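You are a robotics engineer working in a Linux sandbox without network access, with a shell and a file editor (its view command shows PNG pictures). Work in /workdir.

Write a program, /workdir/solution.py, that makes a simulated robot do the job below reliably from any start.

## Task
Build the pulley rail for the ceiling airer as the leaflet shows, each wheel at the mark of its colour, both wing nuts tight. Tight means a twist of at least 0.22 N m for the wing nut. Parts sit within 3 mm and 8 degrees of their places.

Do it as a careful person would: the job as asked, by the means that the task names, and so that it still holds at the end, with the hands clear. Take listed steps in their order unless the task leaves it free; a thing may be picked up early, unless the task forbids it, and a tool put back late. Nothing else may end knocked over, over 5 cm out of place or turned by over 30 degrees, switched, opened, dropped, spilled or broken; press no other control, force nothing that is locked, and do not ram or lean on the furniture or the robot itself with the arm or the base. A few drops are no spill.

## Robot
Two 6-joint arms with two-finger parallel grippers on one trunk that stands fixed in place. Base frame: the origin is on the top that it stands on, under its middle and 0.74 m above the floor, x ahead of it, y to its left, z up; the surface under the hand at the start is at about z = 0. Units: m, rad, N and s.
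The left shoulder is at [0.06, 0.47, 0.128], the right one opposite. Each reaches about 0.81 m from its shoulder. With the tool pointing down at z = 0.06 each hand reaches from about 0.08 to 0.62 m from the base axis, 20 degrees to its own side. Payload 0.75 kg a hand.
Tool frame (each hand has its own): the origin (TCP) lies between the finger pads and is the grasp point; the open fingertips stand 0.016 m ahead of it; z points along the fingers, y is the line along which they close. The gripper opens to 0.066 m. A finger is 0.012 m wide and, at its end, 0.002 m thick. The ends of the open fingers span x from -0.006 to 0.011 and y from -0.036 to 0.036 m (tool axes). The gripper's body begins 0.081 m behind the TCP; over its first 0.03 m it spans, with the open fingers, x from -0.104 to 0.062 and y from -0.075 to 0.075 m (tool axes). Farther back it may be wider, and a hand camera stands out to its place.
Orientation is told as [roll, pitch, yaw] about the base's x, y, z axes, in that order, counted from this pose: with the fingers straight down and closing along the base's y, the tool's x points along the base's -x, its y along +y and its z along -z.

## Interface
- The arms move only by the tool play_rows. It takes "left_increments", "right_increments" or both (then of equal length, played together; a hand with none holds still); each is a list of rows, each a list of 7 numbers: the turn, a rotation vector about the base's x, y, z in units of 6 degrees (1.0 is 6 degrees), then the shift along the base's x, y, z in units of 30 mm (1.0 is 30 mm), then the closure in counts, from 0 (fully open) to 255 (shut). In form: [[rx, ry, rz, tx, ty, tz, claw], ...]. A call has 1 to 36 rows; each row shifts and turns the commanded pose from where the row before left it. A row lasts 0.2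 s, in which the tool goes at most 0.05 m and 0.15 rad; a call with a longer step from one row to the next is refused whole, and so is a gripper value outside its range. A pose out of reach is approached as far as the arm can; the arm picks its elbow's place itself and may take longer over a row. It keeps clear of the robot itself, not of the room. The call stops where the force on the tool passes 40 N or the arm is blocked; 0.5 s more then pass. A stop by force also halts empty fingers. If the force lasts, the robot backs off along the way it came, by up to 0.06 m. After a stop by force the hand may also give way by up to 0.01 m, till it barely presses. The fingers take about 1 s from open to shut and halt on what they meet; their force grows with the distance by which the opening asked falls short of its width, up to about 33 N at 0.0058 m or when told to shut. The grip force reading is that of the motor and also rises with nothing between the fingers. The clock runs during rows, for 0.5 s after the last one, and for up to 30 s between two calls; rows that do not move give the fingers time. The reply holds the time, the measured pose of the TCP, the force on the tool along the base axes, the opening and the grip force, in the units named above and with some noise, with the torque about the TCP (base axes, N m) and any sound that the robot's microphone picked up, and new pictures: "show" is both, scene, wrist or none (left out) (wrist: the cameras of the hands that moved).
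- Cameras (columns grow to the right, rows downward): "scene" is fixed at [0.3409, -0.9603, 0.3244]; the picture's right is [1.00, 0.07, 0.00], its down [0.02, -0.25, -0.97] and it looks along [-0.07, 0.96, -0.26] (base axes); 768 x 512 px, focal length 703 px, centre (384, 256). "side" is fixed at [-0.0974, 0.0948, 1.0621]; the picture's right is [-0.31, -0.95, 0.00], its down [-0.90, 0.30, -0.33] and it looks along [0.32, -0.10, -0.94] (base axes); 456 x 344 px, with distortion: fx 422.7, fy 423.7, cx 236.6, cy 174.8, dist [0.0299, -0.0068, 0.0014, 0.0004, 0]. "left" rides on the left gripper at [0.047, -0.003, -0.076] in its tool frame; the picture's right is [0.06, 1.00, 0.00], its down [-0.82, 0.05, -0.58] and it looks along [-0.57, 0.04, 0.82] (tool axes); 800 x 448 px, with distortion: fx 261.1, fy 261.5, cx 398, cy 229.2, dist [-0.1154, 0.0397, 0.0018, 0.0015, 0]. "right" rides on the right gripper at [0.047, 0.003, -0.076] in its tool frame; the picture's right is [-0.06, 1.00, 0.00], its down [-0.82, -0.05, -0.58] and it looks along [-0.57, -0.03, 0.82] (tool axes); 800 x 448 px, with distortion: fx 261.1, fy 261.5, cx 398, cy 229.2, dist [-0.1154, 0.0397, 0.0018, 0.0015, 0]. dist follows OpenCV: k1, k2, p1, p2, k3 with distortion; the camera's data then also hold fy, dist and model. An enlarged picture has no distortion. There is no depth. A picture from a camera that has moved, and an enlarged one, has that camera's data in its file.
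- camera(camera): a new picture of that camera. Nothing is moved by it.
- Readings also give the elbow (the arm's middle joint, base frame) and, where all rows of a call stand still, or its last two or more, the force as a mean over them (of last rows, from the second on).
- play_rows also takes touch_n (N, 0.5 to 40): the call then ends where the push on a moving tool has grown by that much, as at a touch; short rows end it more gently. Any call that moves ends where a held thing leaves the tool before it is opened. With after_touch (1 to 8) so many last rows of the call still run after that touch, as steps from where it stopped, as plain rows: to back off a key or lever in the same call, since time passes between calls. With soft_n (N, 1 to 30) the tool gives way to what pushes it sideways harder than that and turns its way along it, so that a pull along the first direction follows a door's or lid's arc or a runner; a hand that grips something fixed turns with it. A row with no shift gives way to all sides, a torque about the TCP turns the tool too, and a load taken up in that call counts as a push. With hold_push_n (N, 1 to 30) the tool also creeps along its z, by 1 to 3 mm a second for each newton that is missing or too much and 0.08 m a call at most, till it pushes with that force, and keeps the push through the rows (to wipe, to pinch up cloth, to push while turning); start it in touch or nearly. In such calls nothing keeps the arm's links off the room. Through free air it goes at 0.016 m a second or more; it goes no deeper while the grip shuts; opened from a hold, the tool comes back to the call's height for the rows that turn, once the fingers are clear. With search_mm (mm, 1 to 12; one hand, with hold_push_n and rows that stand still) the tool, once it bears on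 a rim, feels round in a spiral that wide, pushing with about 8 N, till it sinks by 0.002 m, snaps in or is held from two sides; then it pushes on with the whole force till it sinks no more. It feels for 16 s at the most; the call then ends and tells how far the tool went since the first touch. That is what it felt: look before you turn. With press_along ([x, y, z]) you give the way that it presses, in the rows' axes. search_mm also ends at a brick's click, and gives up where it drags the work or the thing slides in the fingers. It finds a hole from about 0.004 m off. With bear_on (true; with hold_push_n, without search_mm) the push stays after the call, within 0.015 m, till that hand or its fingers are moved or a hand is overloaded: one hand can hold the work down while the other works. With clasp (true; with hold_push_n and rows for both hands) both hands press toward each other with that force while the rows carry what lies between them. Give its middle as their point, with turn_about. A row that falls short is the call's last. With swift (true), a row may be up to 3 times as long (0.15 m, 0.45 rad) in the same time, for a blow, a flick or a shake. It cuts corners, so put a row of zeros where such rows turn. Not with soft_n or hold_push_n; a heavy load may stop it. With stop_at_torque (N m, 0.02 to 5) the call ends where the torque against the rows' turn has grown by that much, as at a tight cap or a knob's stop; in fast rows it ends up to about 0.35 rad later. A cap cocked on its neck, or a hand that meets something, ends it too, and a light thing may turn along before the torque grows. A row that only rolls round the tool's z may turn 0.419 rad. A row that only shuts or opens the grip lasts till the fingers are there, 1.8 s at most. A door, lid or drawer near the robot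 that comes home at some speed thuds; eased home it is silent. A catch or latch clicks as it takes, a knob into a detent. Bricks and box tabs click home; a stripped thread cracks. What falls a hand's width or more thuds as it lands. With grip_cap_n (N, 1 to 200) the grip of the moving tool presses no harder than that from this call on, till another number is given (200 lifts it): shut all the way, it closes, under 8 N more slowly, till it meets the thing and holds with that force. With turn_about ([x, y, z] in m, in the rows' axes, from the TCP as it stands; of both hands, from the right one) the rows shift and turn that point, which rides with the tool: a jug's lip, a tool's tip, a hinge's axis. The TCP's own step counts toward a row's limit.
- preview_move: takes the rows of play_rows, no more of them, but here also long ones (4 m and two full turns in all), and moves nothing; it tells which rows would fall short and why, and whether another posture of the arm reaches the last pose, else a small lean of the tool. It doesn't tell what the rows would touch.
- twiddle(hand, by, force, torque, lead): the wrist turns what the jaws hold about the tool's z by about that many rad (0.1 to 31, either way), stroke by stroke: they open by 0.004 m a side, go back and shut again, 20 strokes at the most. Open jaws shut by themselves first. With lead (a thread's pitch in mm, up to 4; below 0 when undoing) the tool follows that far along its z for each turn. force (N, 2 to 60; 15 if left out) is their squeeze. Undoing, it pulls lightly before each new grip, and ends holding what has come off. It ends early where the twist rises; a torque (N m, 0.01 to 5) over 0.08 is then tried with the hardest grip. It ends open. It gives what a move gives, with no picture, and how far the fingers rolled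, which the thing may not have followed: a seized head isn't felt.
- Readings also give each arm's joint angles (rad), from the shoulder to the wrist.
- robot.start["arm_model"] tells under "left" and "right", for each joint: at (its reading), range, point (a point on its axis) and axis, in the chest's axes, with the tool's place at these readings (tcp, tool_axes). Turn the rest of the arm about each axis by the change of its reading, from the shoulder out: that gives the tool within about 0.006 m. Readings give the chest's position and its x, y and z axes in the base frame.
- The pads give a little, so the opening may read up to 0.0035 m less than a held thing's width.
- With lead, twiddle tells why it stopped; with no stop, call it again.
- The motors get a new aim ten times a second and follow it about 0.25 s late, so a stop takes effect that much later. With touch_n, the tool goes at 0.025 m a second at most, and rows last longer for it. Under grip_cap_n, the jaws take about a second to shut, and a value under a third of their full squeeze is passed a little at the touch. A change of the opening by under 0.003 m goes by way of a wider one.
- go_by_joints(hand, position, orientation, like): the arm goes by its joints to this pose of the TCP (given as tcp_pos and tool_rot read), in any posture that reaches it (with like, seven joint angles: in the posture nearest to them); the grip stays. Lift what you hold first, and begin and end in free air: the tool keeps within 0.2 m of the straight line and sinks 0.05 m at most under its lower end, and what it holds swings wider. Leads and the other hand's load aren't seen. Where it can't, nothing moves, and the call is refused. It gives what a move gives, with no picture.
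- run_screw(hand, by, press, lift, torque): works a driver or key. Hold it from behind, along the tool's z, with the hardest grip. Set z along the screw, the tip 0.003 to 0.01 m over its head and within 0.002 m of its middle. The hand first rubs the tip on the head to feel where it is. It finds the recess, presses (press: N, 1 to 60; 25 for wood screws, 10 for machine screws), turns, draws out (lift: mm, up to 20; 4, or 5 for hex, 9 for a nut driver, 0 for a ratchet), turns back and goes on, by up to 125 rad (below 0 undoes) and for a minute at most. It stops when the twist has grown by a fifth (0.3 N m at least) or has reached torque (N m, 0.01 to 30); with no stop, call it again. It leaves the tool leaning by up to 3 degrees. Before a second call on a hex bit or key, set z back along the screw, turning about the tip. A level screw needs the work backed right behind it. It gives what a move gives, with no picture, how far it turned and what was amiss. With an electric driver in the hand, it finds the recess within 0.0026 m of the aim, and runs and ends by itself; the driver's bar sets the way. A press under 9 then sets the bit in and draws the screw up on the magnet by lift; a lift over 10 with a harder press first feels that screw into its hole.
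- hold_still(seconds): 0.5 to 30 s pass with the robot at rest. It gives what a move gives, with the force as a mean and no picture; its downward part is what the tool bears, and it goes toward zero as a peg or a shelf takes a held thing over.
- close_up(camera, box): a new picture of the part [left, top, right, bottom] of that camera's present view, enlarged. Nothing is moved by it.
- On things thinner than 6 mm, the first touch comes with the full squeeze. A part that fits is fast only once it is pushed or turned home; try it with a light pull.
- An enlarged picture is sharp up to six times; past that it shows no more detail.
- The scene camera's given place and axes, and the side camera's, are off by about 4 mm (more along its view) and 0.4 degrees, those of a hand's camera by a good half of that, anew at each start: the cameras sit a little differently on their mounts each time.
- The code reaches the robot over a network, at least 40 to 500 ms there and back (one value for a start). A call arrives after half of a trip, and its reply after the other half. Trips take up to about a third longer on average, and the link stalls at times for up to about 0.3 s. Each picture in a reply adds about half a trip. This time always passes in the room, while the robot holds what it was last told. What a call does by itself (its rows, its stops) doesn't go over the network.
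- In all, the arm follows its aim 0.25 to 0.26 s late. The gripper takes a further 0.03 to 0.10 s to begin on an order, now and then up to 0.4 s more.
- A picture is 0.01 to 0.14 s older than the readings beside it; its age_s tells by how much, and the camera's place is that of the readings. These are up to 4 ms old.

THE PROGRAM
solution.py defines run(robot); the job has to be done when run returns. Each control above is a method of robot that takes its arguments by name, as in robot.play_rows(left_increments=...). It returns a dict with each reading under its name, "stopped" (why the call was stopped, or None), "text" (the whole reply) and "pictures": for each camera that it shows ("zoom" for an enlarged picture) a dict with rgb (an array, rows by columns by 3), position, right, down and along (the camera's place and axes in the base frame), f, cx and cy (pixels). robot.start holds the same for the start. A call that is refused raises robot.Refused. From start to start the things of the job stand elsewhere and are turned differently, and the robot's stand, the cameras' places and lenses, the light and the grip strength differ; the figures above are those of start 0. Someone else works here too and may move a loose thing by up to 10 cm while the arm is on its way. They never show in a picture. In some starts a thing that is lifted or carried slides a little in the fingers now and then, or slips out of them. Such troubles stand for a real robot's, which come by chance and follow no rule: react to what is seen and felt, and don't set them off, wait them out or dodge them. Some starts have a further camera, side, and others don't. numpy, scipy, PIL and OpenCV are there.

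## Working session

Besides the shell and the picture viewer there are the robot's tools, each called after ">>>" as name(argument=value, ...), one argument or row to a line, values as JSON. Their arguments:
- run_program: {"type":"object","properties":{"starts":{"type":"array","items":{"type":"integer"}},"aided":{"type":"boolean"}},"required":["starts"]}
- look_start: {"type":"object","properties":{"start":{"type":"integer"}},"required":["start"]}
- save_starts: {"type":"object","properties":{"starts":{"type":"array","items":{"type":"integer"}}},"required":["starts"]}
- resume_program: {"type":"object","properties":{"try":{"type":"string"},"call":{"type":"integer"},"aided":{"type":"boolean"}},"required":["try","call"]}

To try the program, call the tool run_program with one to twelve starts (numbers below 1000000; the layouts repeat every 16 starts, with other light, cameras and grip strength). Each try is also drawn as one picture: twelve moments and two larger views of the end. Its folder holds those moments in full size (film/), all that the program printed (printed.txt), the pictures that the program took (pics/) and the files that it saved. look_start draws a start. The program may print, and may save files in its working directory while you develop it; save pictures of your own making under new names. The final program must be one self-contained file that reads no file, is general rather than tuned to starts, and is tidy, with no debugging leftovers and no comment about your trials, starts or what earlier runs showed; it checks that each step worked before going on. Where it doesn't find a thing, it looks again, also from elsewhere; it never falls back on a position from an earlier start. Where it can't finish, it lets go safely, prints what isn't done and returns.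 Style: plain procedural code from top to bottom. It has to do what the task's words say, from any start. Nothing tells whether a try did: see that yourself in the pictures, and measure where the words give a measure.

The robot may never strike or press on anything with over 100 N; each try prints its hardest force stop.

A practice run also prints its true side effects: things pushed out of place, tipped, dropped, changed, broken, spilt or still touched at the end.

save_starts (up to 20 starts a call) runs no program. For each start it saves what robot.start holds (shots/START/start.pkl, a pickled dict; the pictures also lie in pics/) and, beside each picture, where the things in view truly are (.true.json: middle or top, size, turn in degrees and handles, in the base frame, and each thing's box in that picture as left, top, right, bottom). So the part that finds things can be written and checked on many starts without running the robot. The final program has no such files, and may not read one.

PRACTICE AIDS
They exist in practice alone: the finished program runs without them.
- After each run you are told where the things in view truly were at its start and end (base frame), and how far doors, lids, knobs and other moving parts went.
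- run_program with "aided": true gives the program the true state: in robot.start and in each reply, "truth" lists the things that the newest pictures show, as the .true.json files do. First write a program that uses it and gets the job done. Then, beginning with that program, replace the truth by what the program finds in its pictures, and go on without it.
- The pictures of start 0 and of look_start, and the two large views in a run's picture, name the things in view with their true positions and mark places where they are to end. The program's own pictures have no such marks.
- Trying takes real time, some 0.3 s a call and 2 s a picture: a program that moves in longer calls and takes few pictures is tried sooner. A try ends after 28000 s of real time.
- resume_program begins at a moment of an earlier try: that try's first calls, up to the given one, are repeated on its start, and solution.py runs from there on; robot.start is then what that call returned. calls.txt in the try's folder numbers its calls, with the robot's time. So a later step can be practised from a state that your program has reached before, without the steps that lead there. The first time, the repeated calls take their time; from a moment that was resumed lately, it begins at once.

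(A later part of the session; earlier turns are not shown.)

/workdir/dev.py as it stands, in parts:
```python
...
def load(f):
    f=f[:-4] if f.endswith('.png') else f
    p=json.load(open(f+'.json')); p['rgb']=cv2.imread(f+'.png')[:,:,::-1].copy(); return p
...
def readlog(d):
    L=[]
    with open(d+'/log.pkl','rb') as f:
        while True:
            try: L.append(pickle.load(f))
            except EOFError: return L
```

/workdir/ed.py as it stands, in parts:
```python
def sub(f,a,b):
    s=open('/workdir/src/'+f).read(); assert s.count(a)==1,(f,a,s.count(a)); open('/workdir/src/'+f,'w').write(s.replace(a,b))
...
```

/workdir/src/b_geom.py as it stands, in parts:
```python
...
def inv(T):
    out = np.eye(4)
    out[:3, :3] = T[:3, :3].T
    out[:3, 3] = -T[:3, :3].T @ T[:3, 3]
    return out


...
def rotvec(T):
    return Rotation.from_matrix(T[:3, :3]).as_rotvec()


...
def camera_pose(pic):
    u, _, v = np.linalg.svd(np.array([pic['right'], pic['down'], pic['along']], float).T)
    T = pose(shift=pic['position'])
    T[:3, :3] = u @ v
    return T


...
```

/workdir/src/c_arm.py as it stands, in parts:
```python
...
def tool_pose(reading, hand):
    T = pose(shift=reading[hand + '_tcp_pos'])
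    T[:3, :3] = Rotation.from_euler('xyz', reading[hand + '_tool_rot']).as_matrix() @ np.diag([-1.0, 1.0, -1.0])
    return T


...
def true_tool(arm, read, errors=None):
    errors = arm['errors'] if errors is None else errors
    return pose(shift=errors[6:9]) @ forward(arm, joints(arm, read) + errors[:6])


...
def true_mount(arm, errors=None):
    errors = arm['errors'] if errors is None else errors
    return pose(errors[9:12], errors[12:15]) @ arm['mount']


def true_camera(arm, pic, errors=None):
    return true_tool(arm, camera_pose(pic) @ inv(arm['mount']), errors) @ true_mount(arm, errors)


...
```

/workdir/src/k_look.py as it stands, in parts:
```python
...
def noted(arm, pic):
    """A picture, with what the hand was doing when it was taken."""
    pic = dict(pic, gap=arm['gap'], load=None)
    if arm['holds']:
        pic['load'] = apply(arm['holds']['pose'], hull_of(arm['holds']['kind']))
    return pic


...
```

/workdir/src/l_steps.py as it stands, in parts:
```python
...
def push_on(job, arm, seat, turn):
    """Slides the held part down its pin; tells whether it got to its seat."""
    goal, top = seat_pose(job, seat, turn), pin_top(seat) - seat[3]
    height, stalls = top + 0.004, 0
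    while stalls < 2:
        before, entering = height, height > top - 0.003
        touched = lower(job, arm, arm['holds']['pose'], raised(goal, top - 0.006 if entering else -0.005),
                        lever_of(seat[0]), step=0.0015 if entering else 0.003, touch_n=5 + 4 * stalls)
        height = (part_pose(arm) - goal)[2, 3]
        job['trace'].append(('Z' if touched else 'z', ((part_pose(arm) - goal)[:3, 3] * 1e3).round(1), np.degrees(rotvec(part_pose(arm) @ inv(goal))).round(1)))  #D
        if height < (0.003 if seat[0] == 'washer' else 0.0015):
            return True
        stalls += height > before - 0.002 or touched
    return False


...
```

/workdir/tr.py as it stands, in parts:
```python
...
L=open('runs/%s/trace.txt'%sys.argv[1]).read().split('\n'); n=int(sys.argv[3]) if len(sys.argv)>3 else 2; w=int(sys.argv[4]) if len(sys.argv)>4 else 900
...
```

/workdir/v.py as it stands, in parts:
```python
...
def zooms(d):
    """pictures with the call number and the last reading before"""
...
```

```bash
cd /workdir && cat v.py lg.py tr.py st.py ed.py x7.py | head -150; ls runs; ls runs/026_start11 | head -40; python3 - <<'E'
import pickle
f=open('/workdir/runs/026_start11/log.pkl','rb'); L=[]
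while True:
    try: L.append(pickle.load(f))
    except Exception: break
seen=set()
for n,k,r,t in L:
    if n not in seen:
        seen.add(n); print(n,list(r.keys()))
E
```

```text
from k import *
def ck(d,n):
    job,c=pickle.load(open(f'{d}/ck%02d.pkl'%n,'rb'))
    for h,a in job['arms'].items(): a['errors']=job['state'][SLOTS[h]]
    return job
def zooms(d):
    """pictures with the call number and the last reading before"""
    L=readlog(d); out=[]; last=None
    files={tuple(np.round(json.load(open(f))['position'],6))+(round(json.load(open(f))['f'],2),):f[:-5] for f in glob.glob(d+'/pics/*zoom.json')}
    fs=sorted(glob.glob(d+'/pics/*zoom.png'),key=lambda f:int(os.path.basename(f).split('_')[0])); k=max(len(fs)-sum(l[0]=='close_up' for l in L),0)
    for i,(n,a,r,t) in enumerate(L):
        if 'left_tcp_pos' in r: last=r
        if n=='close_up':
            p=load(fs[k]); k+=1
            p.update(r['pictures']['zoom']); p['hand']=a['camera']; p['call']=i; p['load']=None; p['last']=last
            if a['camera'] in('left','right'): p['gap']=last[a['camera']+'_finger_gap']
            out.append(p)
    return out
def show(p,T,S,scale=2,blind=None,gain=1.0,reach=4):
    im=cv2.resize((255*(p['rgb'][:,:,::-1]/255.)**(1/gain)).astype(np.uint8),None,fx=scale,fy=scale,interpolation=cv2.INTER_CUBIC)
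    S,uv,n=in_picture(p,T,S,blind); off,st=nearest_edges(p,uv,n,reach)
    for q,nn,o,s in zip(uv,n,off,st):
        a=(q+.5)*scale-.5; b=a+nn*o*scale*5
        cv2.line(im,tuple((a*16).astype(int)),tuple((b*16).astype(int)),(0,0,255) if s>0.12 else (255,0,0),1,cv2.LINE_AA,4)
        cv2.circle(im,tuple((a*16).astype(int)),20,(0,255,0),-1,cv2.LINE_AA,4)
    return im
from k import *
import sys
def dump(d,a,b,full=False):
    L=readlog(d)
    for i in range(a,min(b+1,len(L))):
        n,k,r,t=L[i]
        if n=='play_rows':
            h='left' if 'left_increments' in k else 'right'
            rows=np.array(k[h+'_increments']); o={x:y for x,y in k.items() if 'incr' not in x}
            print(i,h[0],len(rows),(rows[:,3:6].sum(0)*30).round(1),(rows[:,:3].sum(0)*6).round(1),round(rows[-1,6]),o or '',np.array(r[h+'_tcp_pos'])*1e3,np.degrees(r[h+'_tool_rot']).round(1),r[h+'_contact_force'],r[h+'_torque'][2],round(r[h+'_finger_gap']*1e3,1),(r['stopped'] or '')[8:(400 if full else 18)])
        elif n not in('close_up','camera','preview_move'): print(i,n,k,r['text'].split('chest axes')[-1][50:])
if __name__=='__main__': dump('runs/'+sys.argv[1],int(sys.argv[2]),int(sys.argv[3]),len(sys.argv)>4)
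import sys,re
# tr.py RUN pattern [before] [width]: the trace lines before matching lines, surveys left out
L=open('runs/%s/trace.txt'%sys.argv[1]).read().split('\n'); n=int(sys.argv[3]) if len(sys.argv)>3 else 2; w=int(sys.argv[4]) if len(sys.argv)>4 else 900
shown=set()
for i,l in enumerate(L):
    if re.search(sys.argv[2],l):
        for k in range(max(i-n,0),i+1):
            if k in shown: continue
            shown.add(k); t=re.sub(r'\([rp],(np.)?(True|False)_?,(None|\((\([\d.]+\),?)(\d+|\[[^\]]*\])?\))\) ?','',L[k]); t=re.sub(r'[\[\]() ]+(?=[\d-])|[\])]+','',t) if k<i and L[k].startswith('  ') and 0 else t.replace('([','').replace('])','').replace('((','(').replace(', ',',')
            if t.strip(): print(t if len(t)<w else t[:w//2]+' ... '+t[-w//2:])
import sys,re,glob
import numpy as np
# per insertion: kind, arm, tilt, number of line-ups, pushes; settle rounds
for d in sorted(sum((glob.glob('runs/%s*'%a) for a in sys.argv[1:]),[])):
    L=open(d+'/trace.txt').read().split('\n'); out=[]
    for i,l in enumerate(L[:-1]):
        m=re.match(r'\[(\d+)\] (\w+) \[.*\] (left|right) (\S+) (\S+)',l)
        if m and '(turn' in L[i+1]:
            t=L[i+1].split('(turn')[1]; n=t.count('(held'); bars=t.count('|')
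            out.append('%s%s%s:%d%s'%(m.group(2)[:3],m.group(3)[0].upper(),'' if m.group(4)=='0' else '~',n,'/%d'%bars if bars else ''))
        if 'Setback' in l: out.append('!'+l.split()[-1])
    print(d[5:],' '.join(out))
def sub(f,a,b):
    s=open('/workdir/src/'+f).read(); assert s.count(a)==1,(f,a,s.count(a)); open('/workdir/src/'+f,'w').write(s.replace(a,b))
def setdef(f,name,text):
    """replaces a top-level function"""
    import re
    s=open('/workdir/src/'+f).read(); a=s.index('def %s('%name); m=re.search(r'\n\n\n(?=\S)',s[a:]); b=a+m.start() if m else len(s.rstrip())
    open('/workdir/src/'+f,'w').write(s[:a]+text.strip('\n')+s[b:] if text.strip() else s[:a]+s[b:].lstrip('\n'))
def run(robot):
    job=resume(robot,'026_start12/ck02.pkl')
    seats=seats_of(job); seat=seats[2]
    arm=fetch(job,seat,3); turn=seat_turn(job,arm,seat)
    over=partial(seat_pose,job,seat,turn,pin_top(seat)+0.001)
    def probe(tag):
        pic=enlarged(job,arm,(398,135),1.8)
        guess=inv(true_camera(arm,pic))@bar_pose(job,'rail')
        seen,share,_=locate(pic,bar_outline(job,'rail'),guess,[0.02]*3+[0.005]*3,0.005,0.003,behind_fingers(arm,pic))
        C=true_camera(arm,pic); P=(*seat[1:3],PIN_TOP)
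        print(tag,'%.2f'%share,((apply(C@seen,P)-apply(C@guess,P))*1e3).round(1),np.degrees(rotvec(C@seen@inv(C@guess))).round(2),((part_pose(arm)-over())[:3,3]*1e3).round(1),((joints(arm,arm['read'])-q0)*1e3).round(0))
    for rep in range(2):
        carry(job,arm,raised(over(),0.023),rep==0); see_rail(job,arm); see_held(job,arm); q0=joints(arm,arm['read']); print(arm['sides'])
        probe('look')
        for h in (0.014,0.007,0.0035,0.002,0.001):
            lower(job,arm,arm['holds']['pose'],raised(over(),h),touch_n=8); probe(h)
        lower(job,arm,arm['holds']['pose'],raised(over(),-0.006),step=0.0015,touch_n=5); probe('touch')
        rise(job,arm,0.03); probe('up')
002_start1
003_start1
004_start1
004_start17
005_start1
006_start1
006_start2
007_start0
007_start1
007_start2
007_start3
007_start4
007_start5
007_start6
007_start7
008_start1
009_start1
009_start4
010_start1
011_start1
011_start4
012_start4
013_start4
014_start1
014_start4
015_start4
016_start4
017_start4
018_start4
019_start4
020_start4
021_start4
022_start4
023_start4
024_start4
025_start4
026_start10
026_start11
026_start12
026_start13
026_start8
026_start9
027_start12
calls.txt
ck00.pkl
ck01.pkl
ck02.pkl
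ck03.pkl
ck04.pkl
ck05.pkl
ck06.pkl
ck07.pkl
ck08.pkl
ck09.pkl
ck10.pkl
ck11.pkl
ck12.pkl
ck13.pkl
ck14.pkl
ck15.pkl
film
film.png
log.pkl
pics
printed.txt
solution.py
trace.txt
start ['stopped', 'text', 't', 'left_tcp_pos', 'left_tool_rot', 'left_contact_force', 'left_torque', 'left_finger_gap', 'left_grasp_force', 'left_joint angles', 'left_elbow', 'right_tcp_pos', 'right_tool_rot', 'right_contact_force', 'right_torque', 'right_finger_gap', 'right_grasp_force', 'right_joint angles', 'right_elbow', 'chest position', 'chest axes', 'pictures', 'arm_model']
go_by_joints ['stopped', 'text', 't', 'left_tcp_pos', 'left_tool_rot', 'left_contact_force', 'left_torque', 'left_finger_gap', 'left_grasp_force', 'left_joint angles', 'left_elbow', 'right_tcp_pos', 'right_tool_rot', 'right_contact_force', 'right_torque', 'right_finger_gap', 'right_grasp_force', 'right_joint angles', 'right_elbow', 'chest position', 'chest axes', 'pictures']
play_rows ['stopped', 'text', 't', 'left_tcp_pos', 'left_tool_rot', 'left_contact_force', 'left_mean force', 'left_torque', 'left_finger_gap', 'left_grasp_force', 'left_joint angles', 'left_elbow', 'right_tcp_pos', 'right_tool_rot', 'right_contact_force', 'right_mean force', 'right_torque', 'right_finger_gap', 'right_grasp_force', 'right_joint angles', 'right_elbow', "left joints allow a turn about the tool's z of", 'chest position', 'chest axes', 'pictures']
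close_up ['stopped', 'text', '2.84 times; it has an f, cx and cy of its own', 'pictures']
preview_move ['stopped', 'text', 'every row is in reach', 'pictures']
```

```bash
cd /workdir && cat k.py && python3 - <<'E'
from k import *
for d in ('026_start11','026_start12','026_start9'):
  L=readlog('runs/'+d); last=None; D={'left':[],'right':[]}
  for n,a,r,t in L:
    if 'left_tcp_pos' in r: last=r
    if n=='close_up':
        D[a['camera']].append((tool_pose(last,a['camera']),camera_pose(r['pictures']['zoom'])))
  for h in D:
    A=np.vstack([np.c_[T[:3,:3],np.eye(3)] for T,C in D[h]]); b=np.concatenate([(C-T)[:3,3] for T,C in D[h]])
    x=np.linalg.lstsq(A,b,rcond=None)[0]; res=(A@x-b).reshape(-1,3)
    rv=np.array([rotvec(inv(T)@C) for T,C in D[h]]); 
    print(d,h,len(D[h]),(x*1e3).round(2),(res.std(0)*1e3).round(3),(np.abs(res).max(0)*1e3).round(2),np.degrees(rv.std(0)).round(3))
E
```

```text
from dev import *
import glob as _g
for _f in sorted(_g.glob('/workdir/src/[a-y]_*.py')): exec(compile(open(_f).read(),_f,'exec'))
026_start11 left 31 [ 47.43  -3.38 -75.18   0.28   1.22   1.07] [0.185 0.232 0.191] [0.34 0.75 0.57] [0.053 0.046 0.046]
026_start11 right 56 [ 46.99   2.85 -75.8   -0.21  -0.2    0.08] [0.181 0.142 0.201] [0.44 0.43 0.52] [0.062 0.059 0.034]
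026_start12 left 58 [ 46.96  -3.28 -78.    -0.2   -1.06  -1.91] [0.193 0.201 0.167] [0.48 0.56 0.42] [0.054 0.044 0.041]
026_start12 right 11 [ 47.57   3.37 -76.     0.97   0.15  -0.02] [0.221 0.285 0.279] [0.4  0.62 0.55] [0.037 0.077 0.033]
026_start9 left 58 [ 47.15  -2.78 -75.46  -0.1    1.27   0.75] [0.166 0.232 0.211] [0.47 1.05 0.52] [0.041 0.06  0.033]
026_start9 right 75 [ 47.05   2.87 -75.61  -0.32  -0.17   0.21] [0.165 0.196 0.257] [0.46 0.66 1.21] [0.041 0.054 0.033]
```

```bash
cd /workdir && python3 - <<'E'
from ed import *
sub('c_arm.py',"return true_tool(arm, camera_pose(pic) @ inv(arm['mount']), errors) @ true_mount(arm, errors)","return true_tool(arm, pic['read'], errors) @ true_mount(arm, errors)")
sub('k_look.py',"pic = dict(pic, gap=arm['gap'], load=None)","pic = dict(pic, read=arm['read'], gap=arm['gap'], load=None)")
sub('l_steps.py',"if height < (0.003 if seat[0] == 'washer' else 0.0015):","if height < 0.003:")
s=open('v.py').read().replace("p['gap']=last[a['camera']+'_finger_gap']","p['gap']=last[a['camera']+'_finger_gap']; p['read']=tool_pose(last,a['camera'])"); open('v.py','w').write(s)
E
python3 tr.py 026_start11 'Setback' 3 1400 | head -30; ls runs/026_start11/pics | wc -l
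```

```text
[565] washer [ 0.453 -0.29 ] right 0.33 30 0.7 
    (see,(0.87),-0.3,0.4,-2. ,0.1,-0.1) 1.2/7/0.1 0.8/4/0.2 (at,-0.2,-0.6,0.3) (gap,0.0037)
[573] Setback: the washer was not gripped
    (see,(0.86),-1.8,2.2,-2. ,0.,0.) 1.4/6/0.3 1.3/3/0.2 1.1/1/0.1 0.8/-0/0.1 (at,1.3,0.8,0.8) (gap,0.0224) (turn,120) (rail,(0.91),1)) (held,(0.87),-0. ,-0.3,0. ,0.9,0. ,-1.4) (stud,(0.57),0.3,-0.7) 1.4/6/0.4 1.0/6/0.3 0.6/2/0.2 1.1/-1/0.2 | 0.8/7/0.1 1.1/4/0.1 1.4/2/0.2 0.7/-0/0.3 (z,-0.1,1.4,12.7,0.2,-0.3,-0.4) (Z,-0.2,-0.1,12.1,-0. ,-0.2,-0.9) (z,0.2,1.9,12.5,-0.3,-0. ,-1.1) (rail,(0.93),0)) (held,(0.86),-0.5,3.8,-0. ,-0.4,-0.1,0.2) (stud,(0.62),0.3,-0.7) 1.5/9/0.2 0.7/4/0.3 0.7/1/0.2 1.0/-1/0.1 | 0.5/9/0.1 0.4/4/0.1 (z,-0.2,0.7,7.5,0. ,-0.1,-0.2) (Z,-0.5,0.2,0. ,0.3,-0.2,-0.2) (rail,(0.96),0)) (see,(0.87),-0.1,-0.6,-0.3,-0.2,-0.2)
[640] step 15
[640] Setback: no washer was found
[660] [('nut',array 0.448,-0.421,0.42),('nut',array 0.294,-0.338,0.52)]
[660] Setback: no washer was found
[680] [('nut',array 0.448,-0.421,0.43),('nut',array 0.294,-0.338,0.61)]
[680] Setback: no washer was found
[700] [('nut',array 0.448,-0.421,0.48),('bush',array0.257,0.539,0.09),('nut',array 0.294,-0.339,0.66)]
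[700] Setback: no washer was found
[720] [('bush',array0.261,0.541,0.08),('nut',array 0.448,-0.421,0.48),('bush',array 0.456,-0.285,0.13),('nut',array 0.294,-0.338,0.67)]
[720] Setback: no washer was found
414
```

```bash
cd /workdir && python3 lg.py 026_start11 566 574; python3 - <<'E'
from v import *
Z=zooms('runs/026_start11'); print([(p['call']) for p in Z if 560<p['call']<600])
ims=[p['rgb'][:,:,::-1] for p in Z if 560<p['call']<600][:3]
fs=sorted(glob.glob('runs/026_start11/pics/*right.png'),key=lambda f:int(os.path.basename(f).split('_')[0]))
print(fs[-12:])
ims.append(cv2.imread(fs[-3]))
ims=[cv2.resize(i,(800,448)) for i in ims]
cv2.imwrite('tmp/a.png',np.vstack([np.hstack(ims[:2]),np.hstack(ims[2:4])]))
E
```

```text
566 r 20 [ 149.6 -240.1  -34.6] [ 17.8  -7.5 -68.1] 100  [ 450.6 -291.7   86.3] [  1.8 -18.8  27.1] [1.2, 1.1, 2.2] -0.04 39.7 
568 r 12 [  2.3  -0.9 -40.6] [-0.6 -0.   0.5] 108 {'touch_n': 8} [ 453.7 -293.1   45.6] [  1.1 -18.5  27.7] [-0.6, 0.2, 1.7] -0.03 38.1 
569 r 4 [-1.   0.3 -3.2] [0.1 0.  0.1] 108 {'touch_n': 8} [ 453.4 -293.1   42.7] [  1.1 -18.4  27.7] [0.9, 0.5, 2.1] -0.03 38.1 
570 r 4 [-0.6  0.2 -9. ] [ 0.1 -0.1  0.1] 108 {'touch_n': 7} [ 452.5 -293.4   34. ] [  1.2 -18.5  27.8] [0.4, 0.8, 2.5] -0.02 38.1 
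571 r 1 [0. 0. 0.] [0. 0. 0.] 255  [ 452.8 -293.8   33.7] [  1.1 -18.6  27.8] [-0.6, 0.5, 1.3] 0.02 3.7 
572 r 1 [0. 0. 0.] [0. 0. 0.] 108  [ 452.4 -293.7   33.5] [  1.1 -18.6  27.8] [1.6, 0.3, 2.1] 0.01 37.5 
573 r 3 [ 0.6  1.  71.8] [-0.1 -0.8  0.1] 108  [ 448.6 -294.9   91.8] [  0.9 -17.7  28.1] [0.2, 0.3, -2.8] 0.04 37.5 
574 r 10 [-237.5 -129.5  100.7] [ -4.9  19.  -29.3] 108  [ 219.  -419.7  207.5] [ 0.8 -0.3 -1.2] [2.1, 0.8, 2.0] 0.05 37.5 
[564, 567, 596]
['runs/026_start11/pics/759_right.png', 'runs/026_start11/pics/760_right.png', 'runs/026_start11/pics/761_right.png', 'runs/026_start11/pics/773_right.png', 'runs/026_start11/pics/774_right.png', 'runs/026_start11/pics/775_right.png', 'runs/026_start11/pics/776_right.png', 'runs/026_start11/pics/777_right.png', 'runs/026_start11/pics/778_right.png', 'runs/026_start11/pics/780_right.png', 'runs/026_start11/pics/781_right.png', 'runs/026_start11/pics/782_right.png']
```

View /workdir/tmp/a.png

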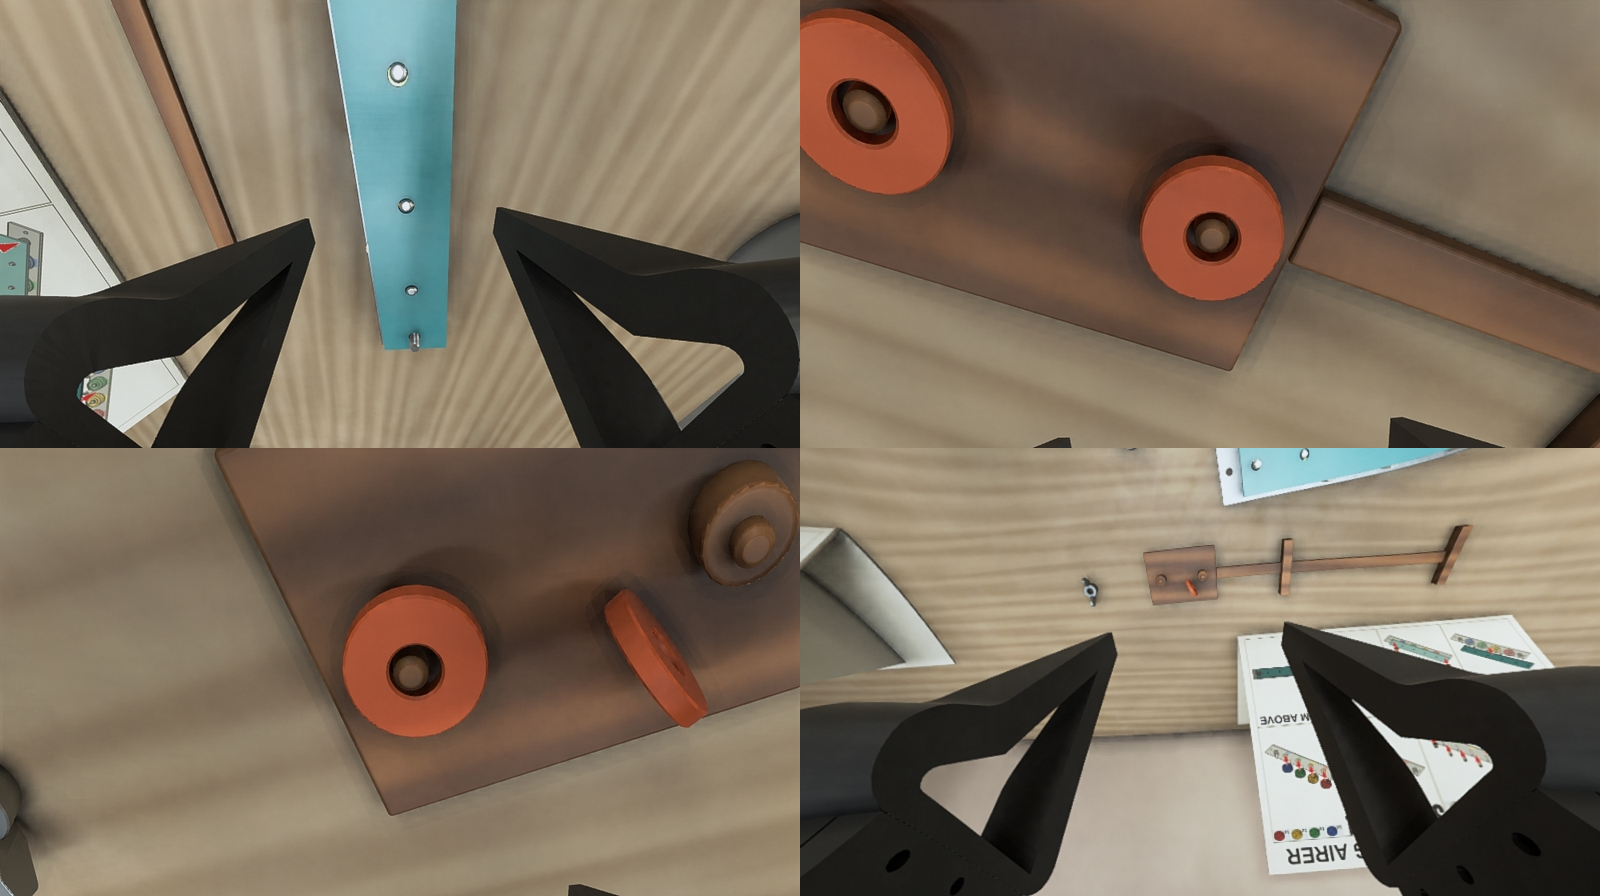

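```bash
cd /workdir && python3 - <<'E'
import re,glob
for d in sorted(glob.glob('runs/026*')):
    L=open(d+'/trace.txt').read().split('\n'); print(d)
    for i,l in enumerate(L[:-1]):
        m=re.match(r'\[(\d+)\] (\w+) \[.*\] (left|right) (\S+) (\S+)',l)
        if m:
            t=L[i+1]
            h=re.findall(r'held,\(([\d.]+)\),\(\[([^\]]*)\]',t); s=re.findall(r'see,\(([\d.]+)\),\(\[([^\]]*)\]',t.split('(turn')[1]) if '(turn' in t else []
            s0=re.findall(r'see,\(([\d.]+)\),\(\[([^\]]*)\]',t.split('(turn')[0])
            print('  ',m.group(2)[:4],m.group(3)[0],m.group(4),'z',s0[-1][1].split(',')[-1].strip() if s0 else '', '|',(h[0][0],h[0][1].replace(' ','')) if h else '', '|',(s[-1][0],s[-1][1].replace(' ','')) if s and m.group(2)!='nut' else '')
E
```

```text
runs/026_start10
   spac r 0 z -1.6 | ('0.85', '0.1,0.3,-0.,0.5,-0.2,-1.6') | 
   spac l 0 z 4. |  | 
   spac l 0 z 0.3 | ('0.89', '0.3,0.1,-0.,0.6,0.4,-0.1') | ('0.87', '-0.1,-0.6,-1.1')
   spac r 0 z -2.2 | ('0.86', '-0.,0.2,0.,0.9,-0.3,-1.5') | ('0.86', '0.3,0.6,-2.')
   roll r 0.17 z 0.4 | ('0.67', '-0.1,0.3,0.,0.1,-0.2,-0.5') | 
   roll l 0 z 0.6 | ('0.8', '-0.1,0.,-0.,0.3,0.5,0.3') | ('0.74', '-0.2,-0.1,-0.8')
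   roll r 0 z 0.5 | ('0.82', '0.6,-0.2,0.,0.1,-0.2,-0.1') | ('0.7', '-0.,0.4,-0.2')
   roll r 0 z -0.1 | ('0.77', '0.4,-0.,-0.,0.4,-0.1,-0.6') | ('0.71', '-0.1,0.3,-1.3')
   bush l 0 z -1.4 | ('0.9', '0.,0.,-0.,1.,0.5,-0.6') | ('0.85', '-0.3,0.2,0.1')
   bush l 0 z -0.2 |  | 
   bush l 0.33 z -0.8 | ('0.86', '-0.1,0.,-0.,0.,0.5,-0.9') | ('0.8', '0.1,0.,0.4')
   bush l 0.17 z -1.3 | ('0.81', '0.1,-0.,-0.,1.4,0.5,-1.') | ('0.83', '0.,-0.,-0.5')
   bush r 0.17 z -2.8 | ('0.81', '-0.3,0.,0.,0.4,-0.1,-0.3') | ('0.77', '0.,0.6,-1.3')
   red l 0 z -0.9 | ('0.84', '-0.2,0.2,-0.,1.,0.5,-1.1') | ('0.85', '0.,0.3,-1.1')
   yell l 0 z -1.3 | ('0.79', '-0.4,0.1,0.,1.4,0.4,-0.9') | ('0.84', '-0.1,-0.6,-1.2')
   gree l 0.17 z -0.8 | ('0.82', '-0.1,0.2,-0.,1.,0.5,-1.') | ('0.86', '0.,-0.3,-0.3')
   blue l 0 z -1.1 | ('0.73', '-0.1,0.3,0.,0.6,0.6,-1.2') | 
   blue r 0 z -0.7 | ('0.8', '0.4,-0.1,-0.,1.,-0.1,-0.4') | ('0.81', '-0.3,0.7,-1.4')
   plat r 0.33 z -0.1 | ('0.85', '0.1,-0.3,0.1,0.,-0.,-0.7') | ('0.87', '0.,-0.,0.4')
   wash r 0 z -0.8 | ('0.82', '0.8,-0.1,-0.,0.4,-0.1,-1.1') | 
   wash l 0 z -0.7 | ('0.84', '0.1,-0.1,0.,1.1,0.6,-0.7') | ('0.82', '-1.,-0.6,-0.9')
   wash r 0 z -0.9 | ('0.78', '-0.,-0.6,0.,0.7,-0.3,-1.') | ('0.8', '-0.4,-0.1,0.2')
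   nut r 0 z 1.6 |  | 
   nut r 0 z 2.2 | ('0.79', '0.9,-0.4,0.2,-0.9,0.,0.8') | 
   nut l 0 z 1.8 | ('0.76', '-0.9,-0.1,-0.,0.1,0.4,0.9') | 
   nut r 0 z 1.1 |  | 
   nut r 0 z 1.6 | ('0.51', '0.6,-0.2,-0.8,-1.1,-0.1,0.3') | 
runs/026_start11
   spac l 0.17 z -0.3 | ('0.88', '0.1,0.6,-0.,1.,0.4,-0.1') | ('0.78', '-0.1,-0.7,-1.2')
   spac r 0 z 2. | ('0.82', '-0.1,0.9,-0.,-1.,0.,1.9') | ('0.88', '0.4,0.4,-0.3')
   roll r 0 z 1.6 | ('0.85', '0.3,0.,0.,-0.8,0.1,1.2') | ('0.76', '0.1,0.1,-0.7')
   roll r 0 z 2.1 | ('0.85', '0.3,0.1,-0.,-0.9,0.,1.7') | ('0.81', '-0.2,0.1,-1.5')
   roll r 0 z 1.4 | ('0.79', '-1.5,0.3,-0.,-0.4,-0.2,1.') | ('0.81', '0.1,0.2,-1.6')
   bush l 0 z -1.1 | ('0.91', '-0.2,-0.1,0.,1.,0.5,-0.9') | ('0.83', '-0.3,0.,-0.2')
   bush l 0.17 z -1.8 | ('0.82', '1.1,-0.,-0.,1.8,0.7,-1.4') | ('0.83', '-0.1,-0.,-0.2')
   bush l 0.33 z -1.1 | ('0.76', '-0.3,-0.4,-0.,0.9,0.4,-0.5') | ('0.76', '-0.1,-0.,0.2')
   bush l 0 z -0.9 | ('0.85', '-0.1,-0.2,0.,1.2,0.5,-0.3') | 
   bush r 0 z 0.7 | ('0.9', '0.3,-0.1,0.,-0.5,-0.,1.3') | ('0.86', '0.,-0.1,0.2')
   red l 0 z -1.1 | ('0.85', '-0.4,-0.,0.,1.4,0.5,-0.7') | ('0.86', '-0.3,-0.2,-1.')
   yell r 0 z 1.7 | ('0.76', '-0.1,0.7,-0.,-0.8,-0.1,1.6') | ('0.86', '-0.,0.6,-0.7')
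   gree l 0.33 z -1.3 | ('0.78', '0.,-0.2,0.,1.9,0.5,-1.1') | ('0.87', '-0.2,-0.3,-0.5')
   blue r 0.17 z 0.8 | ('0.84', '0.3,0.2,0.,-0.6,0.1,0.8') | ('0.83', '0.2,0.7,-0.7')
   plat r 0 z -1.3 | ('0.91', '0.4,-0.3,-0.1,-0.2,-0.,-1.5') | ('0.83', '0.1,-0.7,3.1')
   wash r 0.33 z -2. |  | 
   wash r 0.33 z -2. | ('0.87', '-0.,-0.3,0.,0.9,0.,-1.4') | ('0.87', '-0.1,-0.6,-0.3')
runs/026_start12
   spac r 0.33 z 0.3 | ('0.86', '-0.3,0.5,0.,-0.9,-0.,0.4') | ('0.8', '-0.,-0.2,0.3')
   spac r 0 z -0.5 | ('0.84', '0.1,0.5,-0.,-0.2,-0.,-0.2') | ('0.88', '0.1,0.4,0.')
   roll l 0 z 0.4 | ('0.84', '-0.,-0.1,-0.,-1.8,-0.2,0.2') | 
   roll l 0 z 13. |  | 
   roll l 0 z 0.4 | ('0.79', '-0.1,-0.1,0.,-1.4,-0.3,0.4') | 
   roll l 0 z 0.7 | ('0.83', '-0.,-0.2,-0.,-1.7,-0.3,0.4') | 
   roll l 0 z 0.6 | ('0.81', '0.,-0.2,0.,-1.3,-0.3,0.3') | 
runs/026_start13
   spac r 0.17 z 0.5 | ('0.9', '0.1,0.2,-0.,-0.4,-0.,0.4') | ('0.8', '-0.2,0.4,-0.7')
   spac r 0 z 11.2 |  | 
   spac r 0 z -1.2 | ('0.82', '0.2,0.4,-0.,0.3,-0.2,-1.2') | ('0.87', '0.3,-0.,-0.5')
   roll r 0 z 1.5 | ('0.81', '-0.1,-0.1,0.,-0.7,0.,0.6') | ('0.72', '0.,0.1,-0.8')
   roll r 0 z 0.9 | ('0.8', '0.1,0.7,0.,-0.6,-0.1,0.4') | ('0.79', '0.1,0.,0.2')
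   roll r 0 z -0.2 | ('0.81', '0.1,0.1,0.,-0.4,-0.1,-0.5') | ('0.69', '-0.3,-0.3,0.7')
   bush l 0 z 0. | ('0.95', '0.1,-0.8,-0.,0.9,0.5,0.3') | ('0.89', '-0.4,0.,0.6')
   bush l 0.17 z 0.4 | ('0.84', '0.1,-1.1,0.,0.8,0.6,0.5') | ('0.85', '-0.,0.1,0.2')
   bush r 0 z -0.3 | ('0.87', '-0.1,-0.2,0.,-0.4,-0.,0.2') | ('0.77', '0.4,0.5,-1.5')
   bush r 0 z -0.1 | ('0.87', '-0.1,-0.4,-0.,-0.3,0.,0.7') | ('0.85', '-0.2,-0.,-0.1')
   red l 0 z -0.3 | ('0.87', '0.3,-0.1,-0.,0.7,0.4,-0.1') | ('0.9', '-0.2,0.,-0.5')
   yell l 0.17 z -1.7 | ('0.84', '0.1,-0.3,-0.,2.6,0.5,-1.1') | ('0.88', '0.1,-0.2,-0.8')
   gree l 0 z -0.3 | ('0.8', '-0.,-0.1,-0.,1.7,0.5,-0.') | 
   gree r 0 z -0.1 | ('0.84', '0.2,-0.3,0.,-0.4,-0.1,0.') | ('0.9', '0.2,0.2,-0.5')
   blue l 0 z -1.1 | ('0.78', '0.4,-0.4,-0.,1.5,0.6,-1.2') | 
   blue r 0 z -0. | ('0.82', '0.2,-0.7,0.,-0.2,-0.1,-0.') | ('0.85', '-0.5,0.2,-0.9')
   plat r 0 z -1. | ('0.9', '0.,-0.9,-0.1,-0.5,-0.,-1.5') | ('0.83', '0.5,-1.5,3.6')
   wash r 0.17 z -1.3 | ('0.83', '0.1,-1.2,0.,0.3,-0.2,-1.4') | 
runs/026_start8
   spac r 0 z 0.1 | ('0.83', '-0.2,0.3,0.,-0.1,-0.2,-0.7') | ('0.88', '-0.,-0.1,-0.9')
   spac r 0 z 0.3 | ('0.85', '0.1,0.,-0.,0.2,-0.3,-0.1') | ('0.87', '0.2,-0.3,-0.3')
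   roll r 0 z 0.7 | ('0.84', '-0.1,-0.1,0.,-0.1,-0.2,-0.3') | ('0.75', '0.1,0.1,0.2')
   roll r 0 z 0.9 | ('0.85', '-0.3,-0.1,0.,-0.4,-0.3,0.2') | ('0.8', '-0.2,0.1,-0.')
   roll r 0 z 1. | ('0.85', '0.3,-0.1,-0.,-1.1,-0.2,0.3') | ('0.82', '-0.2,0.,-1.1')
   bush l 0.17 z -1.8 | ('0.87', '-0.3,-0.1,-0.,-0.8,-0.1,-0.9') | 
   bush l 0.17 z -1.3 | ('0.86', '0.1,0.1,-0.,0.3,-0.2,-0.5') | 
   bush r 0 z -1.2 | ('0.91', '-0.5,-0.1,0.,1.2,-0.2,-0.5') | ('0.83', '-0.,0.4,-1.1')
   bush r 0.33 z -1. | ('0.84', '-0.1,-0.3,-0.,0.4,-0.3,-0.5') | ('0.78', '0.3,-0.1,0.3')
   bush r 0 z -0.6 | ('0.87', '-0.2,-0.1,-0.,0.5,-0.3,-0.7') | ('0.8', '0.2,0.2,-0.7')
   bush r 0 z -0.9 | ('0.88', '-0.,-0.1,-0.,0.5,-0.3,-0.7') | ('0.86', '0.2,0.2,0.3')
   red l 0.17 z 0.1 | ('0.85', '-0.2,0.1,0.,-1.8,-0.2,0.') | 
   red r 0 z -0.8 | ('0.84', '0.1,0.2,-0.,0.6,-0.2,-0.9') | ('0.88', '-0.6,0.3,-1.')
   yell r 0 z -0.8 | ('0.82', '0.3,-0.,0.,0.6,-0.2,-1.1') | ('0.84', '0.,0.3,-1.')
   gree l 0 z -0.6 | ('0.75', '-0.,0.2,0.,-1.6,-0.1,-0.5') | 
   gree r 0 z -1.1 | ('0.86', '0.2,0.2,-0.,0.8,-0.2,-1.2') | ('0.9', '0.4,-0.4,-0.6')
   blue l 0 z -0.1 | ('0.72', '-0.,0.,-0.,-1.7,-0.2,-0.2') | 
   blue r 0 z -0.6 | ('0.87', '0.2,0.2,0.,0.4,-0.2,-1.1') | ('0.88', '0.8,0.3,-1.1')
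   plat r 0 z -0.1 | ('0.9', '0.1,-0.3,-0.1,0.3,-0.2,-0.7') | 
runs/026_start9
   spac r 0.33 z -0.5 | ('0.86', '0.1,0.5,0.,0.4,-0.2,-0.6') | ('0.8', '-0.2,0.,0.1')
   spac r 0 z 13.5 |  | 
   spac r -0.33 z -1.3 | ('0.82', '-0.1,-0.,-0.,-0.6,-0.3,-0.9') | ('0.79', '-0.4,-0.1,1.2')
   roll r 0 z 0.7 | ('0.89', '0.,0.,-0.,-0.4,-0.2,0.4') | ('0.76', '-0.1,0.2,0.')
   roll r 0 z 1.3 | ('0.86', '0.1,-0.2,0.,-0.4,-0.2,0.6') | ('0.75', '0.2,0.5,-1.4')
   roll r 0 z 0.7 | ('0.86', '-0.2,0.,0.,-0.2,-0.3,0.4') | ('0.78', '-0.2,0.3,-1.3')
   bush l 0 z -1.8 | ('0.93', '-0.3,0.2,0.,1.3,0.5,-2.1') | ('0.86', '-0.4,0.1,0.8')
   bush l 0.17 z -2. | ('0.82', '-0.2,-0.2,-0.,1.8,0.5,-1.9') | ('0.8', '-0.,0.2,1.1')
   bush l 0.33 z -1.9 | ('0.83', '-0.,-0.1,0.,1.4,0.5,-1.8') | ('0.75', '-0.1,0.2,0.8')
   bush l 0 z -0.4 | ('0.88', '-0.3,0.,0.,1.1,0.5,-0.5') | 
   bush r 0 z -0.3 | ('0.94', '0.,-0.3,0.,-0.,-0.3,0.5') | ('0.86', '0.1,0.3,0.5')
   red l 0 z -0.6 | ('0.86', '-0.2,0.5,-0.,1.,0.5,-1.1') | ('0.85', '0.,-0.2,-0.9')
   yell l 0.17 z 0.3 | ('0.81', '-0.1,0.3,0.,0.8,0.5,0.3') | ('0.86', '-0.4,-0.1,-0.9')
   gree l 0.33 z -1.9 | ('0.81', '0.1,0.4,-0.,0.6,0.6,-2.') | ('0.84', '-0.2,-0.5,-0.5')
   blue l 0 z 0.7 | ('0.78', '-0.3,0.4,-0.,0.9,0.6,0.2') | 
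   blue r 0 z 0. | ('0.85', '0.5,0.1,0.,-0.2,-0.2,-0.') | ('0.86', '0.6,-0.1,-1.')
   plat r 0.17 z -0.6 | ('0.9', '0.3,-0.9,0.,0.2,-0.2,-0.9') | ('0.9', '-0.,-0.2,1.2')
   wash r 0 z -1.2 | ('0.85', '0.4,-0.1,0.,0.3,-0.2,-0.8') | 
   wash l 0 z 0.2 | ('0.84', '-0.,-0.,-0.,1.2,0.6,0.1') | ('0.82', '0.3,-0.3,-0.5')
   wash r 0 z -1. | ('0.83', '0.1,-0.7,-0.,0.6,-0.2,-1.1') | ('0.85', '-1.,-0.5,-0.6')
   nut r 0 z 1. |  | 
   nut r 0.33 z 0.7 | ('0.74', '0.7,-0.1,-0.5,-0.5,-0.,0.1') | 
   nut l 0 z 3. | ('0.77', '-1.,0.,-0.2,0.4,0.5,2.') | 
   nut r 0 z 1.4 |  | 
   nut r 0 z 2.6 | ('0.79', '1.,-0.2,-0.5,-0.6,-0.1,0.8') | 
```

```bash
cd /workdir && grep -o "(at,[^)]*)" runs/026*/trace.txt | sed 's/.*start//; s/\/trace.txt:(at,(\[//; s/\])//' | awk -F, '{z=$3+0; if (z<-1.5||z>1.3) print}' ; python3 tr.py 026_start8 'Setback' 2 1500 | head -14; python3 tr.py 026_start13 'Setback' 1 2000 | sed -n 3,6p
```

```text
10 0.4,-1. , 1.7
10 1.2,-1.4, 2.8
10 1.4,-0.9, 3.3
10-1.8, 0.7,-4.4
10-0.7,-1.6, 1.8
10-0.3, 0.9, 4.4
10-0.8,-2.1,-3.6
10 1.3,-0.2, 1.5
10-0.2,-1.5, 1.5
10-0.3,-1.8,-2.4
10 1.2,-0.3, 2.2
10 1.4,-2.7, 3.9
11-0.6, 0.4, 3.3
11-0.2, 1.3, 1.7
110.3,1.9,1.9
11-0.6,-0.6,-2.9
110.5,0.6,1.9
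13 1.8,-1.1, 2.9
13-0.4, 0.3, 2.2
8-0.3,-0.5, 1.5
8-1.2, 0.9,-2.8
8-0.2, 0.7, 2.4
80.3,1.1,2.7
80.1,2.1,2.3
8-0.8,-0.8,-2.2
9 1.1,-0.2, 3. 
[140] bush [0.233 0.205] left 0.17 300 0.34 
    (see,(0.86),0.8,1.2,-1.8,0.1,0. ) 0.6/7/0.2 1.0/2/0.4 0.2/2/0.3 (at,1.6,-0.9,0.4) (gap,0.0128) (turn,34) (rail,(0.84),1)) (held,(0.87),-0.3,-0.1,-0. ,-0.8,-0.1,-0.9) 0.3/7/0.2 0.3/3/0.1 (Z,-0.5,0.4,24.5,-0.1,0.1,0.2) (z,-1. ,1.5,24.2,0.2,0.2,0.2) (rail,(0.85),0)) (held,(0.82),0.3,0.9,-0. ,-0.2,0.1,-0. ) 1.3/7/0.2 0.5/4/0.0 (Z,-0.6,-0.8,24.9,0. ,0. ,0.5) (Z,0.2,-2.8,24.9,-0.7,-0.3,0.5) (rail,(0.84),4)) (held,(0.84),-0. ,0.6,-0. ,-0.1,-0. ,-0. ) 0.7/6/0.2 0.3/5/0.2 (Z,-0.2,0.6,24.4,0.2,-0. ,0.4) (z,0.7,-0.4,24.3,-0.1,-0.4,0.3) (rail,(0.83),0)) (held,(0.85),0. ,1.6,0. ,-0.4,0. ,0. ) 1.1/3/0.4 1.4/3/0.6 0.8/2/0.3 0.5/0/0.2 (Z,-0.4,-1.5,25.1,-0. ,-0.1,-0.1) (z,0.9,-2.7,25. ,-0.6,-0.5,0.3) (rail,(0.86),0)) (held,(0.87),-0.1,0.1,-0. ,-0. ,-0. ,-0. ) 0.4/7/0.3 2.0/2/0.7 1.5/2/0.4 0.7/-0/0.3 | 0.6/8/0.2 0.5/2/0.1 (Z,0.4,-1.4,25.1,-0.5,-0.3,0.5) (z,0.8,-1.9,25.1,-0.5,-0.5,0.5) (rail,(0.84),1)) (held,(0.86),-0.,0.,-0.,-0.,-0.,0.) 0.7/9/0.2 0.1/4/0.2 (Z,-1.3,2.1,24.3,0.5,0. ,0.3) (z,-0.7,1.4,23.6,0.5,-0. ,0.3)
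[209] Setback: the bush does not go on its pin
[239] bush [0.505 0.14 ] left 0.17 330 0.34 
    (see,(0.85),2.7,-0.7,-1.3,0.2,-0.1) 1.3/9/0.4 0.4/2/0.4 (at,-0.3,-0.5,1.5) (at,-1.2,0.9,-2.8) (gap,0.0127) (turn,34) (rail,(0.84),0)) (held,(0.86),0.1,0.1,-0. ,0.3,-0.2,-0.5) 2.1/7/0.3 0.5/4/0.4 (Z,-0.4,-1.1,25.2,0.2,-0.1,0.5) (z,0.9,-2.9,25.2,-0.6,-0.6,0.6) (rail,(0.81),1)) (held,(0.86),0.4,0.6,-0. ,-0.1,0.1,0. ) 0.8/7/0.3 0.4/4/0.3 (Z,0. ,-0.5,25. ,0.1,-0.1,0.3) (z,1.4,-2.6,25.1,-0.5,-0.6,0.2) (rail,(0.79),1)) (held,(0.85),0.,0.,-0.,-0.,0.,-0.) 0.7/6/0.3 0.6/6/0.4 2.7/0/0.6 0.7/-0/0.4 | 0.6/7/0.1 0.6/2/0.4 (Z,-0.3,-0.7,25.1,0.2,-0.3,0.3) (z,1. ,-2.8,25. ,-0.6,-0.8,0.3) (rail,(0.8),1)) (held,(0.86),0.1,0.5,0. ,-0.1,0. ,0. ) 2.0/8/0.4 0.7/1/0.4 0.7/1/0.3 1.1/1/0.3 | 0.2/7/0.2 0.5/4/0.2 (Z,-0.5,0.9,24.1,0.2,0. ,0.2) (z,0.6,-0.1,23.9,0.1,-0.2,0.1) (rail,(0.81),0)) (held,(0.85),0.1,1.4,0. ,-0.3,0. ,0.1) 0.4/6/0.3 0.7/5/0.1 0.8/2/0.1 0.9/2/0.6 | 0.2/6/0.1 0.5/4/0.1 (Z,0.2,-0.9,25.3,-0.2,-0.1,0.1) (z,0.6,-3.1,25.1,-0.8,-0.3,0.1) (rail,(0.83),0)) (held,(0.85),-0. ,0.3,-0. ,-0.1,0. ,0. ) 0.3/8/0.3 0.4/2/0.1 (Z,-0.3,-1.2,25.2,-0.4,-0. ,0.3) (z,0.9,-2.4,25.3,-0.8,-0.4,0.2)
[316] Setback: the bush does not go on its pin
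[436] red [0.242 0.125] left 0.17 300 0.34 
    (see,(0.89),-0.3,0.5,0.1,0.,0.) 0.2/7/0.1 0.7/3/0.1 (at,-0.3,-0.4,0.7) (gap,0.0426) (turn,34) (rail,(0.76),1)) (held,(0.85),-0.2,0.1,0. ,-1.8,-0.2,0. ) 1.5/7/0.3 1.2/1/0.4 0.9/1/0.4 0.8/0/0.2 | 1.1/6/0.2 0.3/3/0.2 (z,-0. ,0.6,17. ,0.2,-0.3,0.2) (Z,-0.7,1.8,13.8,0.8,-0.3,0.3) (Z,0.3,0. ,12. ,0.1,-0.7,0.4) (rail,(0.79),2)) (held,(0.8),1.2,12.8,-0. ,-2.3,0.2,0.7) 1.0/0/11.3 | 2.0/6/0.3 0.4/4/0.2 (z,-1.1,0.6,16.5,0.4,0.2,0.3) (Z,-1.1,-0.1,15.3,0.2,0.2,0.3) (Z,0.5,-1.6,15.2,-0.3,-0.3,0.2) (rail,(0.75),2)) (held,(0.81),0.1,2.1,0. ,-0.5,-0. ,0.1) 1.1/7/0.2 0.9/1/0.1 1.0/1/0.1 0.4/1/0.3 (z,0.1,-1.5,21.2,-0.6,-0.3,-0. ) (z,0.4,-0.7,15.6,-0.3,-0.1,0.5) (Z,0.5,-1.3,15.3,-0.5,-0.1,0.5) (Z,1.1,-0.2,15. ,-0.3,-0.3,0.6) (rail,(0.76),2)) (held,(0.8),0.1,2.2,-0. ,-0.4,0. ,0.1) 0.1/7/0.4 1.2/3/0.0 0.1/1/0.3 (z,-0.8,0.8,16.2,0.2,0. ,0.5) (Z,-0.3,0.4,14.6,0. ,0. ,0.6) (Z,0.4,0.3,13.9,-0.1,-0.2,0.7) (rail,(0.75),3)) (held,(0.79),0.2,3.2,-0. ,-0.6,0. ,0.2) 0.0/7/0.4 1.0/2/0.2 1.2/2/0.1 1.6/-1/0.5 | 0.9/6/0.5 1.8/4/0.4 0.6/1/0.1 (z,-0.8,-0.3,17.7,-0.1,-0.1,0.3) (Z,-0.2,-1.5,15.2,-0.4,-0.1,0.2) (Z,0.3,-2.1,15.3,-0.7,-0.1,0.3) (rail,(0.75),2)) (held,(0.78),0.1,1.2,-0. ,-0.2,0. ,0.1) 0.5/7/0.2 0.4/3/0.4 (z,0.2,0.2,17.5,0.2,-0.2,-0.1) (Z,0.6,-1.2,15.4,-0.2,-0.3,-0.1) (Z,1. ,-2.5,15.2,-0.8,-0.3,-0.1)
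[520] Setback: the red does not go on its pin
[666] plate [ 0.43  -0.147] right 0 90 0.05 
    (see,(0.93),0. ,-0.2,-0.1,-0.1,-0. ) 1.0/7/0.5 0.5/3/0.4 (at,0.1,-0.3,1.3) (gap,0.0516) (turn,-180) (rail,(0.72),0)) (held,(0.9),0.1,-0.3,-0.1,0.3,-0.2,-0.7) 0.7/7/0.4 0.6/2/0.4 0.5/2/0.3 (z,0.6,0.5,13.5,0.2,0.3,-0. ) (Z,0.3,-0.3,2. ,0.2,0.2,-0.1) (z,0.8,0.8,1.7,0.5,0.2,-0.2) (rail,(0.71),2)) (held,(0.9),-0.1,-0. ,-0. ,0. ,-0. ,-0. ) 0.4/7/0.3 1.0/3/0.5 1.1/1/0.3 0.9/1/0.3 | 0.9/6/0.4 0.9/1/0.2 0.3/1/0.6 (z,0. ,0.1,14. ,0.5,0.4,0. ) (Z,-0.1,0.1,1.9,0.4,0.4,-0.1) (Z,0. ,0.2,1.8,0.4,0.4,-0.1) (rail,(0.71),1)) (held,(0.9),0.1,-0.1,0. ,-0. ,0. ,0. ) 0.8/7/0.1 0.8/4/0.1 0.6/2/0.1 (z,-0.8,-0. ,11.6,0.4,0.2,0.2) (Z,-0.7,-0.1,2. ,0.4,0.4,0.1) (Z,-0.3,0.2,1.7,0.4,0.3,0.2) (rail,(0.71),1)) (held,(0.9),-0. ,0.1,-0. ,0. ,0. ,-0. ) 1.0/7/0.2 0.9/4/0.2 1.3/1/0.4 1.4/-1/0.5 | 0.7/6/0.4 0.8/4/0.4 (z,0.5,-0.4,11.2,0.6,0.1,-0. ) (Z,-0.4,0.2,2.1,0.5,0.6,0. ) (z,-0.2,0.4,1.9,0.5,0.4,0. ) (rail,(0.7),2)) (held,(0.91),0.1,0.5,0. ,-0. ,-0. ,0. ) 0.4/7/0.3 0.9/3/0.2 0.6/2/0.3 0.3/1/0.3 (z,0.1,0. ,11.1,-0. ,0.3,-0.1) (Z,0.4,-0.3,1.5,0.4,0. ,-0.1) (z,0.7,0.1,1.5,0.5,0.1,0. ) (rail,(0.71),3)) (held,(0.91),-0.1,0. ,-0. ,0. ,0. ,0. ) 0.4/8/0.5 0.4/3/0.2 (z,0.3,0.3,12.7,0.1,-0.2,-0. ) (Z,-0.2,-0.4,1.5,0.6,0.1,0. ) (Z,0.7,0.5,1.6,0.6,0.1,0. )
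[755] Setback: the plate does not go on its pin
    (held,(0.9),0.1,0. ,-0. ,0.1,0. ,-0. ) 0.2/7/0.2 0.5/5/0.2 (down,(11.4)) 
[769] Setback: the rail was not found
    (see,(0.86),-1.9,0.7,-1.3,-0.2,-0.2) 0.7/8/0.1 0.9/3/0.1 (at,0.6,0.6,0.5) (gap,0.0231) (turn,120) (rail,(0.91),1)) (held,(0.83),0.1,-1.2,0. ,0.3,-0.2,-1.4) (stud,(0.59),0.7,-0.5) 0.8/8/0.1 0.3/2/0.2 (Z,-1.2,-1.1,10.8,-0.3,0.1,-0.5) (z,-0.1,0.1,13.2,-0.2,-0.2,-0.5) (rail,(0.92),0)) (held,(0.83),0.1,-16.4,0. ,0.7,0.1,0.3) (stud,(0.56),0.4,-0.8) 1.5/5/2.1 | 1.2/5/2.3 | 0.9/14/2.8 | 1.0/11/2.6 | (rail,(0.85),0)) (held,(0.76),0.4,-12.3,0. ,-0.1,0.1,1.6) (stud,0.0,0.,0.) touched | touched
[589] Setback: it found no way there; nothing moved
[590] Setback: it found no way there; nothing moved
[591] Setback: it found no way there; nothing moved
```

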